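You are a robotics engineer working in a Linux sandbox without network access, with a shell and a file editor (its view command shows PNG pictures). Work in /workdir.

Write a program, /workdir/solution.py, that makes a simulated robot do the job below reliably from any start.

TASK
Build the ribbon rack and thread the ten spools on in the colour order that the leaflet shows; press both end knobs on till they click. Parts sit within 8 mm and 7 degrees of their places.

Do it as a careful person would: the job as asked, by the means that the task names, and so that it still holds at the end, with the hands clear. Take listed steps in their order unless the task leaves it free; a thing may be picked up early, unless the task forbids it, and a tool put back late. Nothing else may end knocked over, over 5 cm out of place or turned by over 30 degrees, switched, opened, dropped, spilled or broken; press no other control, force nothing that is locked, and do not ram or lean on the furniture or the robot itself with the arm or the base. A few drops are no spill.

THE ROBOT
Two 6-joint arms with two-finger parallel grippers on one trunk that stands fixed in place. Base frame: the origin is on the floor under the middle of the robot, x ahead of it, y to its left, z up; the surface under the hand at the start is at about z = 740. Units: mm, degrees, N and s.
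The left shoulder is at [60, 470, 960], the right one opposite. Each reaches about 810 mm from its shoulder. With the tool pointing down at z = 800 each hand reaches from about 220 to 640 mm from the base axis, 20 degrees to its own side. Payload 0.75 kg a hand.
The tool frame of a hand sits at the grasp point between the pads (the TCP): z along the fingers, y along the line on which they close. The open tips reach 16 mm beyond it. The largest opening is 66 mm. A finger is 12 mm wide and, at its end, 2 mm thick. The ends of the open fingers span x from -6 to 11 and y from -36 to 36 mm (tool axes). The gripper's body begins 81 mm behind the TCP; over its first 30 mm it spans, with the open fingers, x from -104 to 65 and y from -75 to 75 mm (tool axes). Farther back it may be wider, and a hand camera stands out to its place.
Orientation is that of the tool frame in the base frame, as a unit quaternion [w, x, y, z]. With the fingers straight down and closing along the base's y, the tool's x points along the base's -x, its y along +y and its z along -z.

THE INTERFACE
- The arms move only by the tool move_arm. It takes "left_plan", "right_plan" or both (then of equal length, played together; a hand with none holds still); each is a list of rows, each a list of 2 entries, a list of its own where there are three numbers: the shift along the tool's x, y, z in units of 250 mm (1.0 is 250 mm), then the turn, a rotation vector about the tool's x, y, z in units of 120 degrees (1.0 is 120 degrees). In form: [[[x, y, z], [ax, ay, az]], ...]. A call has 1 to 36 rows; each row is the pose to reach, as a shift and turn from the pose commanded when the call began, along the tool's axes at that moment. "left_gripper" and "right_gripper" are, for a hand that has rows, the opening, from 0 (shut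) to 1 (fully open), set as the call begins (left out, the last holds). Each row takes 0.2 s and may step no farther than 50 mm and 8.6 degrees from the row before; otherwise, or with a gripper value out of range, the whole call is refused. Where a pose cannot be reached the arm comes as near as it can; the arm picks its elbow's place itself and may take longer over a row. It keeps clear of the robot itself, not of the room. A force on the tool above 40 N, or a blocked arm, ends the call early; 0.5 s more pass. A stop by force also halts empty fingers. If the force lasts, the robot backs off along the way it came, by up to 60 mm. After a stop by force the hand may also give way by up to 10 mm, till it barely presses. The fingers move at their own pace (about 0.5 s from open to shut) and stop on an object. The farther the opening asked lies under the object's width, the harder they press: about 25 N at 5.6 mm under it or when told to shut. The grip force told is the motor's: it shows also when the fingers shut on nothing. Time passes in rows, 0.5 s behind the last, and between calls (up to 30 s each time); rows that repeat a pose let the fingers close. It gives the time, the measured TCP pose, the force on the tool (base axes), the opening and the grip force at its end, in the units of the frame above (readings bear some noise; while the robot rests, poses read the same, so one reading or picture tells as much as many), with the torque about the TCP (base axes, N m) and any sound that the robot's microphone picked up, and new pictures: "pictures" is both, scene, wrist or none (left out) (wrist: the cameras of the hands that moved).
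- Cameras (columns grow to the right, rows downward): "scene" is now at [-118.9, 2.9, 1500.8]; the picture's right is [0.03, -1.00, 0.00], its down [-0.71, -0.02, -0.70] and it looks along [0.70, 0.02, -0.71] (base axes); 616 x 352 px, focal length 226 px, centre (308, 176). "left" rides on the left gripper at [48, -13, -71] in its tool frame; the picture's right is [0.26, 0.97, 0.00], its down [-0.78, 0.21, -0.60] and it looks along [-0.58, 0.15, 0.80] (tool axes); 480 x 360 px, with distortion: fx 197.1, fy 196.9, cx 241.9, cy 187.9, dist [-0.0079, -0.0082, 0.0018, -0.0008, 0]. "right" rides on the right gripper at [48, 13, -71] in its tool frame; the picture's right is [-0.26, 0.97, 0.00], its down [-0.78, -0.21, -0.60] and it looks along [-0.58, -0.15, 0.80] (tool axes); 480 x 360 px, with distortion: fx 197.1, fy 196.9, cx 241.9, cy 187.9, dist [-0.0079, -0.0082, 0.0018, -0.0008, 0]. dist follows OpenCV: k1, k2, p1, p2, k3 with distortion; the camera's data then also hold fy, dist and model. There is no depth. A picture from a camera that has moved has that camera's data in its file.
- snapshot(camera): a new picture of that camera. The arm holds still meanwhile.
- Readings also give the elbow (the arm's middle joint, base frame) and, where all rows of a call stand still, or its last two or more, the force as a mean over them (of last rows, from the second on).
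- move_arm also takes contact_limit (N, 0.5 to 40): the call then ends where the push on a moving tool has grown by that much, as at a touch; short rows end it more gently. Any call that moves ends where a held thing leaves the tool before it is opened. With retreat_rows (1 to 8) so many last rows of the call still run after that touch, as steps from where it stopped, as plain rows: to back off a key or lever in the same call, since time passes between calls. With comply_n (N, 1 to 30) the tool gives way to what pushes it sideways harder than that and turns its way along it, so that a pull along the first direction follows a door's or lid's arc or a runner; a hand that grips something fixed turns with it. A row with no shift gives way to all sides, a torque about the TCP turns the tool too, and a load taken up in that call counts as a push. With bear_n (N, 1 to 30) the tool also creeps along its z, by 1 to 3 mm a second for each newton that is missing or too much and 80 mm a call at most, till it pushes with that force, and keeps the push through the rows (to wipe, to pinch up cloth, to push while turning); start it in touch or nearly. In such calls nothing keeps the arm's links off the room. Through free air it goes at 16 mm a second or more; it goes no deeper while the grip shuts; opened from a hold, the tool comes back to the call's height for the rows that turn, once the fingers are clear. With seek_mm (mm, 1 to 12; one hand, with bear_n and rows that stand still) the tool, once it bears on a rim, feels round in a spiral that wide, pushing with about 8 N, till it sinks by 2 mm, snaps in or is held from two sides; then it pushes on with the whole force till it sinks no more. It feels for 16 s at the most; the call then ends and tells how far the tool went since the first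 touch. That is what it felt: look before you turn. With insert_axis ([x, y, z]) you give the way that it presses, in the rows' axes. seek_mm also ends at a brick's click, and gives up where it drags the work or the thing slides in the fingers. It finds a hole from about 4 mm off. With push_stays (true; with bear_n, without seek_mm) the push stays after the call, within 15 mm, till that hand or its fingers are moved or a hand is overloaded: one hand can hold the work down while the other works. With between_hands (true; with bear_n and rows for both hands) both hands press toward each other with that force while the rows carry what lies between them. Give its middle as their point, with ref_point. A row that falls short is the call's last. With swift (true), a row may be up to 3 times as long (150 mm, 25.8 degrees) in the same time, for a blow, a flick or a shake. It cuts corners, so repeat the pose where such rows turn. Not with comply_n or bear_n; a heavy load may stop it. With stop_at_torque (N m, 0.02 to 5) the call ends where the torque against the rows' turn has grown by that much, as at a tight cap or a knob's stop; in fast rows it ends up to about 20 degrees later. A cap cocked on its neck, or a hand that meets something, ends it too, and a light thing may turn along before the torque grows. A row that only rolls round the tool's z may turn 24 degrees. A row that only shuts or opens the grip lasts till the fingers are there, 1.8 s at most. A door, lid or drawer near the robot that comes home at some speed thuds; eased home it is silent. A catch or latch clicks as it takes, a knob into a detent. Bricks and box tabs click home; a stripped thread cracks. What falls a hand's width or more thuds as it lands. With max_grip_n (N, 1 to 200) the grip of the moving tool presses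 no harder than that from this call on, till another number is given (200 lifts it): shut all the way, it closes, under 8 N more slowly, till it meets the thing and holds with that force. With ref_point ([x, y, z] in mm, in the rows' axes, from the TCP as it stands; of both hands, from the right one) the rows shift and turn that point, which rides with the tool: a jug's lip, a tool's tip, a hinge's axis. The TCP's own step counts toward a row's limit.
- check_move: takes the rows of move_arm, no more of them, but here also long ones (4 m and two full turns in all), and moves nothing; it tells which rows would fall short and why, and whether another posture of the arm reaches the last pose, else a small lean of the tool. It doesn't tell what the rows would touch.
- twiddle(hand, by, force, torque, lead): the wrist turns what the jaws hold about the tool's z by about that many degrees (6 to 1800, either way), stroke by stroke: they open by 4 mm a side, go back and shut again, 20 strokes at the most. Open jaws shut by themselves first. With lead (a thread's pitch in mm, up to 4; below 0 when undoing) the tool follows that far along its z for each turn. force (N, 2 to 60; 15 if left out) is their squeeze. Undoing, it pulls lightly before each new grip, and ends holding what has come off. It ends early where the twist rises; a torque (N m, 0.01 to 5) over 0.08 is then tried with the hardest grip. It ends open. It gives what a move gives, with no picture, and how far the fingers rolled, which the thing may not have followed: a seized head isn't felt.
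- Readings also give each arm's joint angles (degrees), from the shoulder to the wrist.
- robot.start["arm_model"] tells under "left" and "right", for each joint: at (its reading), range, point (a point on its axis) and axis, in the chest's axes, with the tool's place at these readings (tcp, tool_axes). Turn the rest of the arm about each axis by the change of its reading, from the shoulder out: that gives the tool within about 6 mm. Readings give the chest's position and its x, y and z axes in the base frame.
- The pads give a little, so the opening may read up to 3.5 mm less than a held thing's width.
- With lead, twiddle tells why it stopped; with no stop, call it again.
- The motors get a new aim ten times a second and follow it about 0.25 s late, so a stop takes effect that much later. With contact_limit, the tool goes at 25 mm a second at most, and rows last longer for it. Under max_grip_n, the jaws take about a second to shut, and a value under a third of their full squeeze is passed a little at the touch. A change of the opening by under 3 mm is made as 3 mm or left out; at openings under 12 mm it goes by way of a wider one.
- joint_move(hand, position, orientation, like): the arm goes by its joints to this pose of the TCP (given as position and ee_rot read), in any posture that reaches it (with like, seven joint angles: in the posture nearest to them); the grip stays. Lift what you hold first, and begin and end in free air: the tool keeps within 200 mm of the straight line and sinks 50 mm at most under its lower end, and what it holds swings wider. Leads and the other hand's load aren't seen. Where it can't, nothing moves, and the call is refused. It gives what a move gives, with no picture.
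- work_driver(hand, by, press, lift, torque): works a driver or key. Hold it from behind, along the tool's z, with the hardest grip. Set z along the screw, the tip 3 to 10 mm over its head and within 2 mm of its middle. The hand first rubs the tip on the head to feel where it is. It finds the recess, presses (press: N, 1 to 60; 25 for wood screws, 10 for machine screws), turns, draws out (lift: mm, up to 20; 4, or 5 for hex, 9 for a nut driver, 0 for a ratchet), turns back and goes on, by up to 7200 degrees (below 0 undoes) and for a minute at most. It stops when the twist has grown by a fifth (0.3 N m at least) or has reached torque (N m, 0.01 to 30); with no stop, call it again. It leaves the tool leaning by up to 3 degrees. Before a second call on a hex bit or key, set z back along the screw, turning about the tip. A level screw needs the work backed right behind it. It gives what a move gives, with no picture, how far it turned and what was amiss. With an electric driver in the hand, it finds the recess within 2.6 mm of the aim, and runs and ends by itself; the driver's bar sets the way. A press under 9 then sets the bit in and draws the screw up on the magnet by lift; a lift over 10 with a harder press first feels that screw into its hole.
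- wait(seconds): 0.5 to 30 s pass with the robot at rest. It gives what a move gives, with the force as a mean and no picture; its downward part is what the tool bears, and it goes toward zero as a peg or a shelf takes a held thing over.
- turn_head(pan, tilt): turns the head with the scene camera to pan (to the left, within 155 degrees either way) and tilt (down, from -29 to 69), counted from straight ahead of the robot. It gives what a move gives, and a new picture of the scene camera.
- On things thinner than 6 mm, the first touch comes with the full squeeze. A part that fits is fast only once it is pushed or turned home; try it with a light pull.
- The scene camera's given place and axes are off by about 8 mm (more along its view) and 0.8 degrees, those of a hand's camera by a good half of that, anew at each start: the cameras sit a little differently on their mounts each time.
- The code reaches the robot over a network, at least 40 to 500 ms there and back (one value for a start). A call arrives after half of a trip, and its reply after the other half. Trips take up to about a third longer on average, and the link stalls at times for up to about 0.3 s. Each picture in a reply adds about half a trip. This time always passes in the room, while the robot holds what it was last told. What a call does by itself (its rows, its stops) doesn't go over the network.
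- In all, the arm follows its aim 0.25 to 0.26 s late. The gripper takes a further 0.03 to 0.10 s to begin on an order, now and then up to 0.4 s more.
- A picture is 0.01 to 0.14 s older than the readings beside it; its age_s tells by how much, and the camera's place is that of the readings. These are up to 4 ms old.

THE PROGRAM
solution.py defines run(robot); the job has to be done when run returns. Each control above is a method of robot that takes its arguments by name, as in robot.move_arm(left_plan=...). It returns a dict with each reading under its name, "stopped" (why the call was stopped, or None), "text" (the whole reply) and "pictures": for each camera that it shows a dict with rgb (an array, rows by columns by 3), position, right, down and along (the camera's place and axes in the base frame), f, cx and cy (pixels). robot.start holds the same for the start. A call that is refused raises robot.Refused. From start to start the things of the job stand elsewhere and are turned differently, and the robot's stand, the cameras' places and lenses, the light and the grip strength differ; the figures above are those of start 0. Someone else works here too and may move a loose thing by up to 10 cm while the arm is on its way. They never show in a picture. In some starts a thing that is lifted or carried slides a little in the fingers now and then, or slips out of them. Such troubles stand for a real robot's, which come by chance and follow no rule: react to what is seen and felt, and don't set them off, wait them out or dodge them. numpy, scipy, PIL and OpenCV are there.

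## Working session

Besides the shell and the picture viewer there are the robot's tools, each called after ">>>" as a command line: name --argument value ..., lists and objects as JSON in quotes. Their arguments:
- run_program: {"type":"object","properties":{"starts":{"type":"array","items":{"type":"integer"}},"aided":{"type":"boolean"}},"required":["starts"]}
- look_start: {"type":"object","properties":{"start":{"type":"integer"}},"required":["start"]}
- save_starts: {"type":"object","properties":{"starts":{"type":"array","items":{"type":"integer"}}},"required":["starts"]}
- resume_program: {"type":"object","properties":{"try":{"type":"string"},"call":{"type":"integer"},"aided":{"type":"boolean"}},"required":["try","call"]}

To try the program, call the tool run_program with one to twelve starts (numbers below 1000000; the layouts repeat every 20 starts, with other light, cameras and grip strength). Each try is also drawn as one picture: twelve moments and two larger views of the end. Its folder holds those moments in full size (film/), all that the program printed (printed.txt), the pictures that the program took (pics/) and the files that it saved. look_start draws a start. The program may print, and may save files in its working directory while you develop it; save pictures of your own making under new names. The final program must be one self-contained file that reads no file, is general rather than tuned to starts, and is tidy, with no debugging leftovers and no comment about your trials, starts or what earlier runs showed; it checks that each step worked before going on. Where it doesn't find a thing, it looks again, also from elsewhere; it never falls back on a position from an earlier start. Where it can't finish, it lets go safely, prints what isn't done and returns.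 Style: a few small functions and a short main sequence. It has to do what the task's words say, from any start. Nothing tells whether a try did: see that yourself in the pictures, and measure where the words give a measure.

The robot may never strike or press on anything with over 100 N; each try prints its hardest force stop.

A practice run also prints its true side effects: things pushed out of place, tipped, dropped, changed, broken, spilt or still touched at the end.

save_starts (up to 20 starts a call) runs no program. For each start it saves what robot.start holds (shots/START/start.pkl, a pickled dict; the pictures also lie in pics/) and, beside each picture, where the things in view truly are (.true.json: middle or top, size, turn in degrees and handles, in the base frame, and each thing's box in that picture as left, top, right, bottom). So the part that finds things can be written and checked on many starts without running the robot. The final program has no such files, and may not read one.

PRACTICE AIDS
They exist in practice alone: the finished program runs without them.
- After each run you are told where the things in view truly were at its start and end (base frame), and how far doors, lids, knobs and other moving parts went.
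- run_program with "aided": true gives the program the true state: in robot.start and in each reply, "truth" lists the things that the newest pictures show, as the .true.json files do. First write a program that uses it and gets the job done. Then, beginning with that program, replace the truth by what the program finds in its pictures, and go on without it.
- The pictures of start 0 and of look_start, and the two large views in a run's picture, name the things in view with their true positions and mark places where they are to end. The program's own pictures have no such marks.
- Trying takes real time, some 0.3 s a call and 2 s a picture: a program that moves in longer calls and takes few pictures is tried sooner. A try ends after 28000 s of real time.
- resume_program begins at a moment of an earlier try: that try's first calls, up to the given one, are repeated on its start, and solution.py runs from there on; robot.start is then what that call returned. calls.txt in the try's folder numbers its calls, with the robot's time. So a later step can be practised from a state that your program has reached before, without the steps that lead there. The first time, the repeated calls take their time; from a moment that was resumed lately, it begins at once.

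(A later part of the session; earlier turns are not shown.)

```bash
cd /workdir && cat src/f_bench.py src/g_handling.py
```

```text
# ---------------------------------------------------------------- the bench

FLAT = spread((1, 1, .02), (.02, .02, .4))  # the doubt about a thing that may have slid a little
SLIP = spread((4, .15, 4), (.3, 4, .3))  # the same about a thing that slid between the fingers
HOVER = 70
PARKED = np.array([0, -15, 105, 0, 85, 0.])
OVERVIEW = [(-100, -270, 0), (60, -250, 0), (-130, -60, 0), (-100, 150, 0), (60, 120, 0)]


def back(mm):
    return pose(-mm * Z)


def best(cost):
    if not np.isfinite(cost).any():
        raise Failure("no hand reaches there")
    return np.unravel_index(cost.argmin(), cost.shape) if cost.ndim > 1 else cost.argmin()


class Bench:
    """The robot, the kit and what is known about them."""

    def __init__(self, robot):
        self.robot, self.belief, self.pictures, self.pushed = robot, Belief(), [], False
        self.head = self.belief.add(Frame("head camera", None), spread(0, 0))
        self.arms = [Arm(robot, side, self.belief) for side in ("left", "right")]
        self.left, self.right = self.arms
        self.left.other, self.right.other = self.right, self.left
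        self.kit = Part("kit", None, pose((0, 0, TABLE_HEIGHT + MAT_THICKNESS)), kit_shapes() + base_shapes())
        self.belief.add(self.kit, spread(0, 0)).shapes = kit_shapes()
        self.base = Part("base", self.kit, np.eye(4), base_shapes())
        self.room = Frame("room", self.kit, shapes=room_shapes())
        self.upright, self.tie = make_upright(self.kit), make_tie(self.kit)
        self.rods = [make_rod(self.kit, home) for home in ROD_HOMES]
        self.knobs = [make_knob(self.kit, home) for home in KNOB_HOMES]
        self.spools = {colour: make_spool(self.kit, colour) for colour in SPOOL_HOMES}
        self.parts = [self.base, self.upright, self.tie, *self.rods, *self.knobs, *self.spools.values()]
        for part in self.parts:
            self.belief.add(part, spread(1, (1, .01, 1)))
        self.belief.loosen(self.base, FLAT, keep=0)
        self.upright.shapes = self.tie.shapes = ()

    def at(self, *place):
        """A point of the kit's frame in the world."""
        return (self.kit.pose @ (*place, 1))[:3]

    # Seeing

    def jumps(self, camera):
        """The parts that may have moved at a stroke: each with how far and along which axes,
        and with the share of its edges under which that is to be suspected."""
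        held = [(arm.held, SLIP, arm.tool.pose, .72) for arm in self.arms
                if arm.held and not (arm.held in self.rods and camera is arm.camera)]
        return held + [(self.base, 4 * FLAT, self.base.pose @ pose(-60 * Y), .72 if self.pushed else .35)]

    def observe(self, shot, camera):
        """Updates the belief from a picture. Where a part fits it badly, a jump of that part is tried."""
        picture, parts = Picture(shot, camera), [part for part in self.parts if part.shapes]
        fit = Fit(self.belief, picture).run(self.kit, parts)
        if fit.searched:
            fits = [fit] + [Fit(self.belief, picture).run(self.kit, parts) for _ in range(3)]
            fit = max(fits, key=lambda fit: fit.tally(self.kit)[1])
        for part, doubt, axes, suspect in self.jumps(camera):
            due, found = fit.tally(part)
            if due >= 12 and found < suspect * due:
                before = self.belief.cov.copy()
                self.belief.loosen(part, doubt, axes=axes)
                trial = Fit(self.belief, picture).run(self.kit, parts)
                now_due, now_found = trial.tally(part)
                if now_found > max(found + 4, max(found / due + .15, .55) * now_due):
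                    fit = trial
                else:
                    self.belief.cov = before
        fit.apply()
        self.pushed &= self.base not in fit.present
        if self.kit in fit.present:
            picture.balance(self.belief.bodies())
            camera.cast = picture.cast
            from_kit = inv(self.kit.pose)
            picture.camera = Frame(camera.name, self.kit, from_kit @ picture.pose)
            picture.hands = [Frame("hand", self.kit, from_kit @ arm.tool.pose, arm.tool.shapes) for arm in self.arms]
            self.pictures = self.pictures[-4:] + [picture]
        return fit

    def look(self, arm):
        if not arm.shot:
            arm.send([arm.command], look=True)
        shot, arm.shot = arm.shot, None
        if arm.held:
            self.belief.loosen(arm.held, SLIP / 12, axes=arm.tool.pose)
        return self.observe(shot, arm.camera)

    def find_kit(self):
        """Finds the mat with its base in a picture of the head's camera."""
        shot = self.robot.turn_head(pan=0, tilt=55)["pictures"]["scene"]
        self.belief.put(self.head, camera_pose(shot), spread((7, 7, 12), .8))
        evidence = Evidence(Picture(shot, self.head), self.kit, [arm.tool for arm in self.arms])
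        grid = np.array(list(itertools.product(range(350, 750, 20), range(-200, 500, 20), [self.kit.pose[2, 3]])))
        poses = np.concatenate([pose(grid, yaw * Z) for yaw in (-12, 0, 12)])
        self.belief.put(self.kit, poses[evidence.colour(poses)[0].argmax()], spread((10, 10, 2), (.2, .2, 5)))
        return self.observe(shot, self.head)

    def view(self, arm, target, distance, unlike, room=20, subject=None):
        """Takes a picture of a point from about this far, along a line unlike some others, which it adds to them."""
        sight = unit(arm.camera.local[:3, :3] @ (0, -.25, 1))
        turns = np.array(list(itertools.product(range(0, 360, 20), range(-60, 51, 10), range(-40, 41, 20), (1, 1.35, 1.8))))
        poses = turned(Z, turns[:, 0]) @ turned(Y, 180 + turns[:, 1]) @ turned(X, turns[:, 2])
        poses = pose(target) @ poses @ pose(-arm.camera.local[:3, 3] - distance * turns[:, 3:] * sight)
        lines, angles = poses[:, :3, :3] @ sight, arm.angles_for(poses)
        cost = (angle(lines, -Z) / 45) ** 2 + 2 * np.log(turns[:, 3]) + norm(angles - arm.angles, axis=1) / 250
        cost += sum(2 * np.exp(-(angle(lines, line) / 30) ** 2) for line in unlike)
        cost += 2 * (render(self.obstacles(arm, [subject]), target, -lines)[0] < distance)
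        few = np.argsort(cost + strain(angles))[:500]
        k = few[best(cost[few] + self.cost(arm, poses[few], OPEN, margin=room))]
        unlike.append(lines[k])
        self.travel(arm, angles[k], opening=None if arm.held else OPEN, look=True)
        return self.look(arm)

    def nearer(self, point):
        """The arm that is better placed to look at a point."""
        return min(self.arms, key=lambda arm: norm(arm.origin[:3, 3] - point) + 150 * bool(arm.held))

    def scan(self, spots):
        """Takes pictures of some points from well above whatever may stand there."""
        lines = []
        for spot in spots:
            arm = self.nearer(spot)
            self.park(arm.other)
            self.view(arm, spot, 300, lines, room=90)

    def sees(self, part, arm):
        """Whether a part shows where it is believed to be, in one of two close views."""
        lines = []
        return any(part in self.view(arm, part.middle(), 170, lines, subject=part).present for _ in range(2))

    def locate(self, part, middle, radius):
        """The likeliest pose of a part that lies near a point, and what the latest pictures say for it."""
        others = [body for body in [self.kit] + self.parts if body.shapes and not body.rides_on(part)]
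        evidences = [Evidence(picture, part, others + picture.hands) for picture in self.pictures]
        places = np.c_[middle[:2] + RANDOM.uniform(-radius, radius, (120 * radius, 2)), np.zeros(120 * radius)]
        kit = placed(inv(self.kit.pose), places)
        places[:, 2] = self.at(0, 0, 0)[2] - MAT_THICKNESS * ~within(kit, MAT)
        places[:, 2] += BASE_TOP * (self.base in others) * within(placed(inv(self.base.pose), places), BASE)
        poses = []
        for rest in part.rests:
            lift = -placed(pose(turn=rest), part.corners)[:, 2].min()
            poses.append(pose(places + lift * Z, np.outer(RANDOM.uniform(0, 360, len(places)), Z)) @ pose(turn=rest))
        poses = np.concatenate(poses)
        for count, every, jitter in ((4000, 23, 4), (600, 7, 2.5), (150, 3, 1.5), (150, 1, 1), (150, 1, .5)):
            poses = poses[np.argsort(-merit(evidences, poses, every))[:count]]
            steps = RANDOM.normal(size=(3, count, 6)) * spread(jitter, (jitter / 5, jitter / 5, jitter))
            shaken = pose(poses[:, :3, 3] + steps[..., :3], steps[..., 3:]) @ pose(-poses[:, :3, 3]) @ poses
            poses = np.concatenate([poses, *shaken])
        merits = merit(evidences, poses)
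        return poses[merits.argmax()], merits.max()

    def lose(self, part):
        """Notes that a part is no longer where it was."""
        self.belief.attach(part, self.kit)
        part.shapes, self.pictures = (), []
        for rod in self.rods:
            rod.threaded = [spool for spool in rod.threaded if spool is not part]

    def find(self, part):
        """Looks for a lost part around where it was, then all over the mat."""
        middle = np.r_[part.middle()[:2], self.at(0, 0, 10)[2]]
        everywhere = [self.at(*spot) for spot in OVERVIEW]
        for spots, radius in (([] if self.pictures else [middle] * 2, 170), ([middle] * 3, 170), (everywhere, 450)):
            self.scan(spots)
            T, score = self.locate(part, middle, radius)
            if score > .2:
                part.shapes = part.model
                self.belief.put(part, T, spread(3, 3))
                self.park(self.nearer(part.middle()).other)
                if self.sees(part, self.nearer(part.middle())):
                    return
                part.shapes = ()
        self.belief.put(part, pose(middle), spread(3, 3))
        raise Failure(f"the {part.name} is nowhere to be seen")

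    def confirm(self, part):
        """Makes sure that a part is where it is believed to be. Tells whether the last move's picture was enough."""
        arm = next((arm for arm in self.arms if arm.shot), self.nearer(part.middle()))
        if part in self.look(arm).present:
            return True
        if not self.sees(part, arm):
            self.lose(part)
            raise Failure(f"the {part.name} is not where it should be")
        return False

    def touched(self):
        """Allows for the rack having been pushed a little."""
        self.pushed = True
        self.belief.loosen(self.base, FLAT, axes=self.base.pose @ pose(-60 * Y))
        self.belief.loosen(self.kit, FLAT / 4)
        if self.upright.parent is self.base:
            self.belief.loosen(self.upright, spread(0, (.3, 0, 0)))

    # Moving

    def obstacles(self, arm, ignore=()):
        bodies = [body for body in self.belief.bodies() if body not in (arm.tool, arm.held, *ignore)]
        return [self.room] + bodies + [arm.other.forearm()] * (arm.other.tool in bodies)

    def cost(self, arm, poses, opening=None, ignore=(), margin=0):
        """How bad each tool pose is for the joints and for the hand's room; infinite where it can't be."""
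        cost = strain(arm.angles_for(poses))
        good = np.isfinite(cost)
        points = hand_points(round(arm.opening if opening is None else opening))
        cost[good] += crowding(clearance(self.obstacles(arm, ignore), poses[good], points, 25 + margin) - margin)
        return cost

    def travel(self, arm, goal, **options):
        """Moves to a posture by the joints, over whatever is in the way."""
        points = hand_points(round(max(arm.opening, options.get("opening") or 0)))
        if arm.held:
            points = np.vstack([points, placed(arm.held.local, arm.held.skin[0])])
        start, up = arm.angles, np.array([0, -1, 0, 0, 0, 0])
        routes = [[start + first * up, goal + last * up, goal]
                  for first, last in itertools.product((0, 6, 14, 28), repeat=2)]
        routes += [[np.r_[start[0], PARKED[1:3], start[3:]], np.r_[goal[0], PARKED[1:3], goal[3:]], goal + 10 * up, goal]]
        costs = []
        for route in routes:
            path = arm.glide(route, 20)
            room = clearance(self.obstacles(arm), arm.pose_at(path), points)
            wanted, needed = (np.minimum(room[0] + rate * norm((path - start) * LEVERS, axis=1),
                                         room[-1] + rate * norm((path - goal) * LEVERS, axis=1)) for rate in (.3, .07))
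            costs.append(len(path) + 8 * np.maximum(np.minimum(wanted, 20) - room, 0).max()
                         + 1e4 * (room < np.minimum(needed - 1, 4)).any())
            if costs[-1] == len(path) and len(costs) == 1:
                break
        if min(costs) > 1e4:
            raise Failure("no free way")
        if not arm.follow(arm.glide(routes[np.argmin(costs)]), **options):
            raise Failure("the arm was stopped on its way")

    def back_off(self, arm):
        """Takes a hand out of a tight place by the freest of a few straight moves."""
        ways = [back(HOVER), inv(arm.tool.pose) @ pose(HOVER * Z) @ arm.tool.pose]
        paths = [between(arm.tool.pose, arm.tool.pose @ way, 7) for way in ways]
        rooms = [clearance(self.obstacles(arm), path, hand_points(round(arm.opening))).sum()
                 - 100 * np.isinf(strain(arm.angles_for(path))).sum() for path in paths]
        if min(rooms) < 7 * 25:
            arm.follow(arm.angles_for(paths[np.argmax(rooms)]), free=False)

    def park(self, arm):
        if abs(arm.angles - PARKED).max() > 3:
            self.travel(arm, PARKED)

    def slide(self, arm, T, pace=15, **options):
        """Moves the tool straight to a pose through free air."""
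        if not arm.follow(arm.line(T, pace), **options):
            raise Failure("the arm was stopped on its way")


# ---------------------------------------------------------------- picking and handing over

HANDOVER = 4  # what a handover costs beside a poor posture or a tight fit
SPARE = 16  # how much wider than a part the fingers are before they shut on it


def leaning_cost(tools):
    return (angle(tools[..., :3, 2], -Z) / 70) ** 4


def grip_costs(bench, arm, part, poses, spare, ignore):
    """The cost of each grip (columns) in each of a part's symmetric stances (rows), over some poses
    of the part. At the last of these the hand also has to come or go."""
    tools = [T @ part.symmetries[:, None] @ part.grips for T in poses]
    cost = leaning_cost(tools[-1])
    for T, weight in [(T, 1 / len(tools)) for T in tools] + [(tools[-1] @ back(mm), .3) for mm in (HOVER / 2, HOVER)]:
        cost[cost > 8] = np.inf
        for width in np.unique(part.widths):
            good = np.isfinite(cost) & (part.widths == width)
            cost[good] += weight * bench.cost(arm, T[good], min(width + spare, OPEN), ignore)
    return cost


def placing_costs(bench, arm, part, goals):
    """What each grip costs for bringing a part to some poses."""
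    cost = grip_costs(bench, arm, part, goals, 10, [part, arm.other.tool]).min(0) if goals else np.inf
    return part.costs + np.minimum(cost, 3 * HANDOVER)


def second_grips(part, hold, width, costs):
    """The cost of each stance and grip while another hand has the part by `hold`."""
    cost = np.tile(np.where(costs < costs.min() + 3, costs, np.inf), (len(part.symmetries), 1))
    holds = part.symmetries[:, None] @ part.grips
    cost[angle(holds[..., :3, 2], hold[:3, 2]) < 60] = np.inf
    first = [Frame("hand", None, hold, hand_shapes(round(opening))) for opening in (width, width + 10)]
    for mm, own in itertools.product((0, 20), np.unique(part.widths)):
        good = np.isfinite(cost) & (part.widths == own)
        for opening, hand in ((min(own + SPARE, OPEN), first[0]), (own, first[1])):
            cost[good] += crowding(clearance([hand], holds[good] @ back(mm), hand_points(round(opening))) - 4) / 2
    return cost


def choose(bench, part, goals):
    """The hand, its pose on the part and the part's width there that best suit picking and placing."""
    placing = {arm: placing_costs(bench, arm, part, goals) for arm in bench.arms}
    options = []
    for arm in bench.arms:
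        take = grip_costs(bench, arm, part, [pose(40 * Z) @ part.pose, part.pose], SPARE, [arm.other.tool])
        options += [(take[:, k].min() + placing[arm][k], take[:, k].min() + part.costs[k], arm,
                     part.symmetries[take[:, k].argmin()] @ part.grips[k], part.widths[k]) for k in range(len(part.grips))]
    totals, takes = np.transpose([option[:2] for option in options])
    for k in np.argsort(takes)[:16]:
        arm, hold, width = options[k][2:]
        if takes[k] + HANDOVER + placing[arm.other].min() < totals.min():
            totals[k] = min(totals[k], takes[k] + HANDOVER + second_grips(part, hold, width, placing[arm.other]).min())
    return options[best(totals)][2:]


def grasp(bench, arm, part, hold, width):
    """Shuts the fingers on a part, coming from the place above its grip."""
    bench.slide(arm, part.pose @ hold @ back(22), opening=width + SPARE, look=True)
    bench.look(arm)
    bench.slide(arm, part.pose @ hold @ back(4), 10)
    arm.settle(2)
    bench.slide(arm, part.pose @ hold, 5)
    arm.settle(1.3)
    arm.send([arm.command] * 3, opening=0)
    if not arm.holds(width):
        arm.send([arm.command] * 3, opening=width + SPARE)
        bench.belief.loosen(part, spread(3, 5))
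        raise Failure(f"the fingers missed the {part.name}")
    bench.belief.attach(part, arm.tool)
    bench.belief.loosen(part, spread((.7, 1, .7), (.8, .7, .8)), axes=arm.tool.pose)
    arm.held, arm.width = part, width


def let_go(bench, arm):
    """Opens the fingers and draws the hand back."""
    arm.held = None
    arm.send([arm.command] * 2, opening=arm.width + 14)
    bench.slide(arm, arm.tool.pose @ back(HOVER), look=True)


def witness(bench, arm):
    """Lets the other hand look at the held part from the side, where a slip shows best."""
    bench.belief.loosen(arm.held, SLIP, axes=arm.tool.pose)
    edgewise = (arm.tool.pose @ ROLLS[::2])[:, :3, 0]
    bench.view(arm.other, arm.held.middle(), 210, list(edgewise), 35, arm.held)
    bench.park(arm.other)


def watch(bench, arm):
    """Looks at the held part. A hand's own camera hardly tells the tilt of a rod, so a doubtful one is witnessed."""
    due, found = bench.look(arm).tally(arm.held)
    if arm.held in bench.rods and found <= .55 * due:
        witness(bench, arm)


def pick(bench, part, goals):
    arm, hold, width = choose(bench, part, goals)
    bench.park(arm.other)
    hover = hold @ back(HOVER)
    bench.travel(arm, arm.angles_for(part.pose @ hover), opening=OPEN, look=True)
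    if not bench.confirm(part):
        bench.travel(arm, arm.angles_for(part.pose @ hover))
    grasp(bench, arm, part, hold, width)
    bench.slide(arm, pose(45 * Z) @ arm.tool.pose, 10, look=True)
    watch(bench, arm)
    return arm


def meeting(bench, giver, holds, costs):
    """The pose of the held part at which the other hand best takes it, and which of some holds it uses."""
    taker, part = giver.other, giver.held
    places = np.array(list(itertools.product((300, 370, 440), (-60, 0, 60), (900, 950))))
    poses = pose(np.resize(places, (5400, 3)), Rotation.random(5400, random_state=0).as_rotvec(degrees=True))
    tools = {giver: poses @ inv(part.local) + 0 * holds[:, None], taker: poses @ holds[:, None]}
    stations = [(arm, T @ back(mm)) for arm, T in tools.items() for mm in (0, HOVER)]
    cost = costs[:, None] + sum(strain(arm.angles_for(T)) + leaning_cost(T) / 8 for arm, T in stations) / 2
    few = np.unravel_index(np.argsort(cost, axis=None)[:200], cost.shape)
    k = best(cost[few] + sum(bench.cost(arm, T[few], OPEN, [part, arm.other.tool], 10) for arm, T in stations))
    return poses[few[1][k]], few[0][k]


def hand_over(bench, giver, goals):
    """Passes the held part to the other hand, by the grip that is best for bringing it to some poses."""
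    taker, part = giver.other, giver.held
    placing = placing_costs(bench, taker, part, goals)
    if goals and placing.min() >= 3 * HANDOVER:  # only the giver can place it, so it has to come back
        first = placing_costs(bench, giver, part, goals)
        placing = part.costs / 3 + [second_grips(part, *grip, first).min() for grip in zip(part.grips, part.widths)]
    cost = second_grips(part, inv(part.local), giver.width, placing)
    stances, grips = np.unravel_index(np.argsort(cost, axis=None)[:12], cost.shape)
    holds = part.symmetries[stances] @ part.grips[grips]
    T, k = meeting(bench, giver, holds, cost[stances, grips])
    bench.park(taker)
    bench.travel(giver, giver.angles_for(tool_for(giver, T)), look=True)
    bench.look(giver)
    bench.travel(taker, taker.angles_for(part.pose @ holds[k] @ back(HOVER)), opening=OPEN, look=True)
    bench.look(taker)
    grasp(bench, taker, part, holds[k], part.widths[grips[k]])
    let_go(bench, giver)
    bench.belief.loosen(part, SLIP / 3, axes=taker.tool.pose)
    bench.park(giver)
    bench.look(taker)
    return taker


def tool_for(arm, T):
    """Where the tool has to be for its part to be at T."""
    return T @ inv(arm.held.local)


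def stance_costs(bench, arm, goals):
    """What it costs to bring the held part to some poses, in each of its symmetric stances."""
    tools = [tool_for(arm, T @ arm.held.symmetries) for T in goals]
    cost = sum(bench.cost(arm, T, arm.width + 7, [arm.other.tool]) for T in tools) / len(tools)
    return cost + .3 * bench.cost(arm, tools[-1] @ back(HOVER), arm.width + 10, [arm.other.tool]) + leaning_cost(tools[-1])


def bring(bench, part, goals):
    """Brings a part to the first of some poses, in a hand that can take it on through the others."""
    arm = next((arm for arm in bench.arms if arm.held is part), None) or pick(bench, part, goals)
    cost = stance_costs(bench, arm, goals)
    for _ in range(2):
        if cost.min() > HANDOVER and cost.min() > HANDOVER + placing_costs(bench, arm.other, part, goals).min():
            arm = hand_over(bench, arm, goals)
            cost = stance_costs(bench, arm, goals)
    bench.park(arm.other)
    bench.travel(arm, arm.angles_for(tool_for(arm, goals[0] @ part.symmetries[best(cost)])), look=True)
    watch(bench, arm)
    return arm


def put_down(bench, arm):
    """Lays the held part on a free spot of the mat."""
    part = arm.held
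    stances = np.concatenate([pose(turn=rest) @ part.symmetries for rest in part.rests])
    stances = stances[np.argsort(leaning_cost(tool_for(arm, stances)))[:4]]
    corners = placed(stances, part.corners)
    stances = pose(-np.c_[corners.mean(1)[:, :2], corners[..., 2].min(1)]) @ stances
    count = 1000
    drops = RANDOM.choice((3, 8, 14), count)
    spots = np.transpose([RANDOM.uniform(low + 30, high - 30, count) for low, high in MAT] + [drops])
    poses = bench.kit.pose @ pose(spots, np.outer(RANDOM.uniform(0, 360, count), Z)) @ np.resize(stances, (count, 4, 4))
    tools = tool_for(arm, poses)
    obstacles = bench.obstacles(arm, [bench.kit])[1:] + [Frame("rails", bench.kit, shapes=bench.kit.shapes[1:])]
    cost = drops / 3 + leaning_cost(tools) + bench.cost(arm, tools, arm.width + 14)
    cost += 2 * crowding(clearance(obstacles, pose(np.outer(2 - drops, Z)) @ poses, part.skin[0]))
    T = tools[best(cost)]
    bench.travel(arm, arm.angles_for(pose(40 * Z) @ T))
    bench.slide(arm, pose(-2 * Z) @ T, 8)
    bench.belief.attach(part, bench.kit)
    bench.belief.loosen(part, spread(3, 4))
    let_go(bench, arm)
```

```bash
cd /workdir && cat src/d_arm.py src/e_parts.py src/b_belief.py
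```

```text
# ---------------------------------------------------------------- the arms

UPPER_ARM, FOREARM, WRIST = np.array([59.55, 0, 299.95]), 300, 199.75
JOINT_AXES = np.array([Z, Y, Y, X, Y, X])
LINKS = [np.eye(4), np.eye(4), pose(UPPER_ARM, -90 * Y), np.eye(4), pose(FOREARM * X), np.eye(4)]
TOOL = pose(WRIST * X, 90 * Y)
LOWEST, HIGHEST = np.array([(-100, -50, 22, -168, 12, -168), (100, 68.5, 150, 168, 115, 168)])
LEVERS = np.array([9, 9, 6, 2.5, 3.5, 1.5])  # about how many mm a degree of each joint counts for
STIFFNESS = np.array([1.35, 4.5, 5, 1.1, 1.2, 1.2])  # N m a degree
FOREARM_SHAPES = [box("hand", (-50, 345), around(0, 45), around(0, 45), None)]
OPEN = 66


class Failure(Exception):
    """A step did not work out."""


def chain(angles):
    """The frames of the six joints and of the tool, seen from the shoulder."""
    frames, T = [], np.eye(4)
    for link, axis, turn in zip(LINKS, JOINT_AXES, np.moveaxis(angles, -1, 0)):
        T = T @ link @ turned(axis, turn)
        frames.append(T)
    return frames + [T @ TOOL]


def joint_angles(T):
    """The inverse of chain, elbow up and wrist bent forward. Too far a pose gets a straight elbow."""
    T = T @ inv(TOOL)
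    x, y, z = np.moveaxis(T[..., :3, 3], -1, 0)
    upper, offset = norm(UPPER_ARM), np.arctan2(*UPPER_ARM[::2])
    span = np.minimum(norm(T[..., :3, 3], axis=-1), upper + FOREARM - 1e-6)
    rise = np.arccos(np.clip((upper ** 2 + span ** 2 - FOREARM ** 2) / (2 * upper * span), -1, 1))
    bend = np.arccos(np.clip((span ** 2 - upper ** 2 - FOREARM ** 2) / (2 * upper * FOREARM), -1, 1))
    arm = np.degrees([np.arctan2(y, x), np.arctan2(np.hypot(x, y), z) - rise - offset, bend + offset])
    W = inv(turned(Z, arm[0]) @ turned(Y, arm[1] + arm[2] - 90)) @ T
    wrist = [np.arctan2(W[..., 1, 0], -W[..., 2, 0]), np.arccos(np.clip(W[..., 0, 0], -1, 1)),
             np.arctan2(W[..., 0, 1], W[..., 0, 2])]
    return np.moveaxis(np.concatenate([arm, np.degrees(wrist)]), 0, -1)


def strain(angles):
    """0 for an easy posture, growing toward the joints' limits and infinite beyond them."""
    room = np.minimum(angles - LOWEST, HIGHEST - angles)
    return np.where(room.min(-1) < 0, np.inf, (np.maximum(1 - room / (10, 10, 27, 30, 22, 24), 0) ** 2).sum(-1))


def between(A, B, count):
    """Poses on the straight way from A to B, without A."""
    return A @ stepped(np.linspace(0, 1, count + 1)[1:, None] * gap(B, A))


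def friction(angles, direction):
    """How far each joint's command is expected to lie ahead of the joint, while it moves one way."""
    load = norm(chain(angles)[4][..., :2, 3], axis=-1, keepdims=True) / 400 - 1
    return ((0, -.95, -.4, 0, 0, 0) + load * (0, -.75, -.4, 0, 0, 0)
            + direction * ((.3, .65, .4, .15, .15, .22) + load * (.1, .75, .3, 0, 0, 0)))


class Joints(Frame):
    """The tool where the joints place it. The filter corrects the joints' zeros."""

    def __init__(self, name, parent):
        super().__init__(name, parent)
        self.angles, self.zeros = np.zeros((2, 6))

    def twists(self):
        frames = self.parent.pose @ self.frames
        return np.transpose([twists(T)[:, 3:] @ axis for T, axis in zip(frames, JOINT_AXES)])

    def correct(self, step):
        self.zeros = self.zeros + step
        self.frames = np.array(chain(self.angles + self.zeros))
        self.local = self.frames[-1]


class Arm:
    """One arm: its frames in the belief, and moves that make up for the friction of its joints."""
    PLAY = spread(.7, .25)

    def __init__(self, robot, side, belief):
        self.robot, self.side, self.belief = robot, side, belief
        model, chest = robot.start["arm_model"][side], np.array(robot.start["chest position"])
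        self.origin = pose(chest + model["point"][1])
        self.shoulder = belief.add(Frame(side + " shoulder", None, self.origin), spread(4, .3))
        self.joints = belief.add(Joints(side + " joints", self.shoulder), (1, 1, 1, 2.5, 3, 4))
        self.tool = belief.add(Frame(side + " hand", self.joints), self.PLAY)
        mount = inv(self.read_pose(robot.start)) @ camera_pose(robot.start["pictures"][side])
        self.camera = belief.add(Frame(side + " camera", self.tool, mount), spread(2, .45))
        self.camera.cast = self.held = self.dropped = self.other = None
        self.learned, self.direction, self.snaps = np.zeros((3, 6)), np.zeros(6, int), 0
        self.read(robot.start)
        self.command = self.aim = self.angles

    @property
    def angles(self):
        return self.joints.angles

    def read_pose(self, reply):
        turn = Rotation.from_quat(np.roll(reply[self.side + "_ee_rot"], -1)).as_rotvec(degrees=True)
        return pose(reply[self.side + "_position"], turn)

    def read(self, reply):
        angles = joint_angles(inv(self.origin) @ self.read_pose(reply))
        keep = np.exp(-norm((angles - self.angles) * LEVERS) / 300 - .005)
        self.tool.correct((keep - 1) * gap(self.tool.local, np.eye(4)))
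        self.belief.loosen(self.tool, self.PLAY * np.sqrt(1 - keep ** 2), keep)
        self.joints.angles = angles
        self.joints.correct(0)
        self.opening, self.force = reply[self.side + "_opening"], np.array(reply[self.side + "_contact_force"])
        self.tool.shapes, self.shot = hand_shapes(round(self.opening)), reply["pictures"].get(self.side)

    def call(self, control, **arguments):
        try:
            reply = getattr(self.robot, control)(**arguments)
        except self.robot.Refused as refusal:
            raise Failure(f"the robot refused a move: {refusal}") from None
        for arm in (self, self.other):
            arm.read(reply)
            arm.snaps += any(sound in str(reply.get("heard")) for sound in ("snap", "click"))
        return reply

    def holds(self, width):
        return width - 5 < self.opening < width + 1.6

    def angles_for(self, T):
        """The joint readings at which the tool truly stands at T."""
        return joint_angles(inv(self.shoulder.pose) @ T @ inv(self.tool.local)) - self.joints.zeros

    def pose_at(self, angles):
        return self.shoulder.pose @ chain(angles + self.joints.zeros)[-1] @ self.tool.local

    def forearm(self):
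        return Frame("forearm", self.shoulder, self.joints.frames[3], FOREARM_SHAPES)

    def synchronise(self):
        """Commands the present posture outright, so that the commanded pose is known."""
        T = self.origin @ chain(self.angles)[-1]
        self.command = self.aim = self.angles
        self.call("joint_move", hand=self.side, position=T[:3, 3].tolist(),
                  orientation=np.roll(Rotation.from_matrix(T[:3, :3]).as_quat(), 1).tolist())

    def commands(self, path):
        """The path with each joint's friction added, by the way in which that joint is moving."""
        lag, last, commands = self.command - self.angles, self.angles, []
        self.moved = np.zeros(6, bool)
        for angles in path:
            moving = abs(angles - last) * LEVERS > .45
            self.direction = np.where(moving, np.sign(angles - last), self.direction).astype(int)
            self.moved |= moving
            ahead = friction(angles, self.direction) + self.learned[self.direction, range(6)]
            lag, last = np.where(self.moved, ahead, lag), np.where(moving, angles, last)
            commands.append(last + lag)
        return commands

    def rows(self, commands):
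        """Joint commands as rows of a plan, which count from the present command."""
        steps = [gap(T, chain(self.command)[-1]) for T in chain(np.array(commands))[-1]]
        return {self.side + "_plan": [[(step[:3] / 250).tolist(), (step[3:] / 120).tolist()] for step in steps]}

    def done(self, reply, command):
        """Whether a call went to its end. If not, the robot now holds the measured posture."""
        complete = not reply["stopped"] and "out of reach" not in reply["text"]
        self.command = command if complete else self.angles
        return complete

    def send(self, commands, opening=None, look=False):
        """Plays joint commands, with more rows between them where the steps are long."""
        rows = [self.command]
        for command in commands:
            step = gap(chain(command)[-1], chain(rows[-1])[-1])
            rows += list(np.linspace(rows[-1], command, int(max(norm(step[:3]) / 46, norm(step[3:]) / 8)) + 2)[1:])
        options = {} if opening is None else {self.side + "_gripper": float(np.clip(opening / OPEN, 0, 1))}
        for first in range(1, len(rows), 36):
            some = rows[first:first + 36]
            if look and first + 36 >= len(rows):
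                options["pictures"] = "wrist"
            reply = self.call("move_arm", **self.rows(some), **options)
            complete = self.done(reply, some[-1])
            if self.held and (self.opening < self.width / 2 or "left the tool" in str(reply["stopped"])):
                self.dropped, self.held = self.held, None
                raise Failure(f"the {self.dropped.name} slipped out of the fingers")
            if not complete:
                return False
        return True

    def follow(self, path, free=True, **options):
        """Goes along postures. In free air, it learns the friction from where it ends."""
        self.aim = path[-1]
        arrived = self.send(self.commands(path), **options)
        if arrived and free:
            surprise = np.clip(self.aim - self.angles, -.7, .7) * self.moved
            self.learned[self.direction, range(6)] += (.4, .4, .4, .25, .25, .25) * surprise
        return arrived

    def settle(self, tolerance=1., point=np.zeros(3)):
        """Corrects what the last move left over, until a point of the tool's frame is where it should be."""
        for _ in range(3):
            miss = gap(chain(self.angles)[-1] @ pose(point), chain(self.aim)[-1] @ pose(point))
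            if max(norm(miss[:3]), 1.2 * norm(miss[3:])) < tolerance or not self.follow([self.aim]):
                break

    def leaning(self, force, point, angles, moving=False):
        """Commands that raise the tool's push at a world point to a force, in a given posture.
        Unless the joints are to be moving, their friction helps them to hold still."""
        moves = self.joints.twists()
        lean = np.degrees(force @ (moves[:3] + np.cross(moves[3:].T, point).T)) / 1000 / STIFFNESS
        goal = angles + lean + friction(angles, moving * np.tanh(lean / .3)) + self.learned[1:].mean(0)
        self.direction[:], self.aim = 0, angles
        return np.linspace(self.command, goal, 5)[[1, 2, 3, 4, 4, 4]]

    def press(self, force, point):
        return self.send(self.leaning(force, point, self.angles, moving=True))

    def relax(self):
        """Takes all push off the joints."""
        return self.send(self.leaning(0 * X, 0 * X, self.angles)[:4])

    def line(self, T, pace=25):
        """The postures of a straight move to T, at `pace` mm a row."""
        step = gap(T, self.tool.pose)
        return self.angles_for(between(self.tool.pose, T, int(max(norm(step[:3]), 4 * norm(step[3:])) / pace) + 1))

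    def glide(self, postures, pace=40):
        """The postures of a move by the joints through some postures, eased at both ends."""
        corners = np.array([self.angles, *postures])
        way = np.r_[0, np.cumsum(norm(np.diff(corners, axis=0) * np.maximum(LEVERS, 4.5), axis=1) + 1e-6)]
        share = np.linspace(0, 1, int(1.3 * way[-1] / pace) + 2)[1:]
        along = way[-1] * (share - .1 * np.sin(2 * np.pi * share))
        return np.transpose([np.interp(along, way, joint) for joint in corners.T])


def together(commands):
    """Plays joint commands of both arms in one call."""
    first, second = commands
    reply = first.call("move_arm", **first.rows(commands[first]), **second.rows(commands[second]))
    for arm in commands:
        arm.done(reply, commands[arm][-1])


# ---------------------------------------------------------------- parts and their grips

DOWN = turned(Y, 180)
HALF_TURNS = pose(turn=180 * np.array([0 * X, Z, X, Y]))
ROLLS = turned(Y, np.arange(0, 360, 15))
TIP = FINGER[0][0]


class Part(Frame):
    """A body with its ways to look the same, to lie on a flat top and to be gripped.
    A part whose place is not known has no shapes. `threaded` lists the spools on a rod."""

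    def __init__(self, name, parent, local, shapes, symmetries=(), rests=(0 * X,), grips=()):
        super().__init__(name, parent, local, shapes)
        self.corners = np.vstack([shape.corners for shape in shapes])
        size = np.ptp(self.corners, axis=0)
        self.skin = skin(shapes, np.sqrt(size @ np.roll(size, 1) / 130))
        self.model, self.symmetries, self.rests, self.threaded = shapes, np.array(symmetries), rests, []
        self.grips, self.widths, self.costs = (np.array([grip[k] for grip in grips]) for k in range(3))

    def correct(self, step):
        """A round part is never turned about its own axis, since no picture can tell that turn."""
        super().correct(step * (1, 1, 1, 1, len(self.symmetries) < len(ROLLS), 1))

    def middle(self):
        return placed(self.pose, self.skin[0]).mean(0)


def grip(place, heading, pitch, depth):
    """A tool pose from above, turned by `heading`, pitched about the line on which the fingers close,
    with the tips `depth` beyond a place."""
    return pose(place, heading * Z) @ DOWN @ turned(Y, pitch) @ pose((depth - TIP) * Z)


def drum_grips(y, width, headings, depths, lean=75):
    return [(grip(y * Y, heading, pitch, depth), width, (pitch / lean) ** 2 + (max(depths) - depth) / 10)
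            for heading in headings for pitch in range(-lean, lean + 1, 15) for depth in depths]


def make_upright(kit):
    grips = [(grip((0, 0, 72), 0, pitch, 14), 42, (pitch / 40) ** 2) for pitch in range(-50, 51, 10)]
    return Part("upright", kit, pose(UPRIGHT_HOME), upright_shapes(), HALF_TURNS[:2], grips=grips)


def make_tie(kit):
    faces = [(grip((x, 0, z), 0, pitch, 0), 7.6, (pitch / 70) ** 2 + abs(x) / 50 + (z + 4) / 30)
             for x in (-28, -12, -6, 0, 6, 12, 28) for z in (-4, 5) for pitch in range(-60, 61, 10)]
    edges = [(turned(X, 90) @ grip(x * X, 0, pitch, 2), 32, 2 + (pitch / 40) ** 2)
             for x in (-30, 0, 30) for pitch in range(-45, 46, 15)]
    return Part("tie bar", kit, pose(TIE_HOME), tie_shapes(), HALF_TURNS, [0 * X, 90 * X], faces + edges)


def make_rod(kit, home):
    grips = drum_grips(-42, 11, (-90,), (7, 11), 30)  # from here the hand's camera sees both ends
    return Part("rod", kit, pose(home), rod_shapes(), ROLLS, [2.2 * X], grips)


def make_knob(kit, home):
    sides = drum_grips(0, 24, (90, -90), (2, 5.5)) + drum_grips(-3, 24, (90, -90), (2, 5.5))
    ends = [(grip(0 * X, heading, 0, depth), 2 * KNOB_HALF, .5 - depth / 20) for heading in (0, 180) for depth in (3, 7)]
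    return Part("knob", kit, pose(home), knob_shapes(), ROLLS, [0 * X, 90 * X, -90 * X], sides + ends)


def make_spool(kit, colour):
    symmetries = np.concatenate([ROLLS, HALF_TURNS[1] @ ROLLS])
    faces = [(grip(10 * Z, 0, 0, 4), SPOOL_WIDTH, 1)]
    return Part(colour + " spool", kit, pose((*SPOOL_HOMES[colour], 23.4)), spool_shapes(colour), symmetries,
                [0 * X, 90 * X], drum_grips(0, 47, (90,), (3, 7, 13)) + faces)


@functools.cache
def hand_points(opening):
    """Points all over the hand, closer together on the fingers."""
    shapes = hand_shapes(opening)
    pitches = [24] * 4 + [6, 14] * 2
    return np.vstack([points for shape, pitch in zip(shapes, pitches)
                      for points in (shape.corners, skin([shape], pitch)[0])])


def clearance(bodies, poses, points, far=25):
    """For each pose: how near points that ride on it come to the bodies, up to `far`."""
    world = placed(poses, points).reshape(-1, 3)
    nearest = np.full(len(poses), float(far))
    for body in bodies:
        T = body.pose
        corners = placed(T, np.vstack([shape.corners for shape in body.shapes]))
        near = np.flatnonzero(world[:, 2] < corners[:, 2].max() + far)
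        near = near[(abs(world[near, :2] - (corners.max(0) + corners.min(0))[:2] / 2)
                     < np.ptp(corners, axis=0)[:2] / 2 + far).all(1)]
        local = (world[near] - T[:3, 3]) @ T[:3, :3]
        for shape in body.shapes:
            close = ((local > shape.corners.min(0) - far) & (local < shape.corners.max(0) + far)).all(1)
            np.minimum.at(nearest, near[close] // len(points), shape.distance(local[close]))
    return nearest


def crowding(room):
    """The cost of passing something at this distance."""
    return np.where(room < .3, np.inf, 3 * np.maximum(1 - room / 9, 0) ** 2 + .3 * (1 - room / 25))


# ---------------------------------------------------------------- what is believed

class Frame:
    """A node of the tree. Six numbers of the filter's state correct its pose within its parent."""

    def __init__(self, name, parent, local=np.eye(4), shapes=()):
        self.name, self.parent, self.local, self.shapes = name, parent, local, shapes

    @property
    def pose(self):
        return self.parent.pose @ self.local if self.parent else self.local

    def twists(self):
        return twists(self.pose)

    def correct(self, step):
        self.local = self.local @ stepped(step)

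    def rides_on(self, other):
        return self is other or self.parent is not None and self.parent.rides_on(other)

    def distance(self, points):
        """How far world points lie outside this frame's shapes."""
        points = placed(inv(self.pose), points)
        return np.min([shape.distance(points) for shape in self.shapes], axis=0)


def spread(mm, degrees):
    return np.r_[np.broadcast_to(mm, 3), np.broadcast_to(degrees, 3)].astype(float)


class Belief:
    """All frames and the covariance of their errors."""

    def __init__(self):
        self.frames, self.cov = [], np.zeros((0, 0))

    def add(self, frame, doubt):
        self.frames.append(frame)
        self.cov = block_diag(self.cov, np.diag(np.square(doubt)))
        return frame

    def span(self, frame):
        start = 6 * self.frames.index(frame)
        return slice(start, start + 6)

    def jacobian(self, frame):
        """The world twist of a frame for each number of the state."""
        J = np.zeros((6, len(self.cov)))
        while frame:
            J[:, self.span(frame)] = frame.twists()
            frame = frame.parent
        return J

    def relative(self, frame, other):
        """The same as seen from another frame, as shifts and turns along the first one's axes."""
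        return solve(twists(frame.pose), self.jacobian(frame) - self.jacobian(other))

    def correct(self, step):
        for frame, part in zip(self.frames, step.reshape(-1, 6)):
            if part.any():
                frame.correct(part)

    def save(self):
        return [dict(vars(frame)) for frame in self.frames]

    def restore(self, saved):
        for frame, values in zip(self.frames, saved):
            vars(frame).update(values)

    def loosen(self, frame, doubt, keep=1., axes=None):
        """Adds doubt about a frame, along its own axes or others, after scaling down the doubt that there was."""
        span = self.span(frame)
        self.cov[span] *= keep
        self.cov[:, span] *= keep
        steps = doubt * (np.eye(6) if axes is None else solve(twists(frame.pose), twists(axes)))
        self.cov[span, span] += steps @ steps.T

    def attach(self, frame, parent):
        """Lets a frame ride on another parent from now on."""
        change = np.eye(len(self.cov))
        change[self.span(frame)] = self.relative(frame, parent)
        self.cov = change @ self.cov @ change.T
        frame.local, frame.parent = inv(parent.pose) @ frame.pose, parent

    def put(self, frame, T, doubt):
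        frame.local = inv(frame.parent.pose) @ T if frame.parent else T
        self.loosen(frame, doubt, keep=0)

    def bodies(self):
        return [frame for frame in self.frames if frame.shapes]


def render(bodies, eye, rays):
    """Casts rays at several bodies: reach, paint and face of what each meets first."""
    nearest = cast([], eye, rays)
    for k, body in enumerate(bodies):
        T = body.pose
        reach, paint, face = cast(body.shapes, (eye - T[:3, 3]) @ T[:3, :3], rays @ T[:3, :3])
        first = reach < nearest[0]
        for whole, part in zip(nearest, (reach, paint, face + 100 * k)):
            whole[first] = part[first]
    return nearest
```

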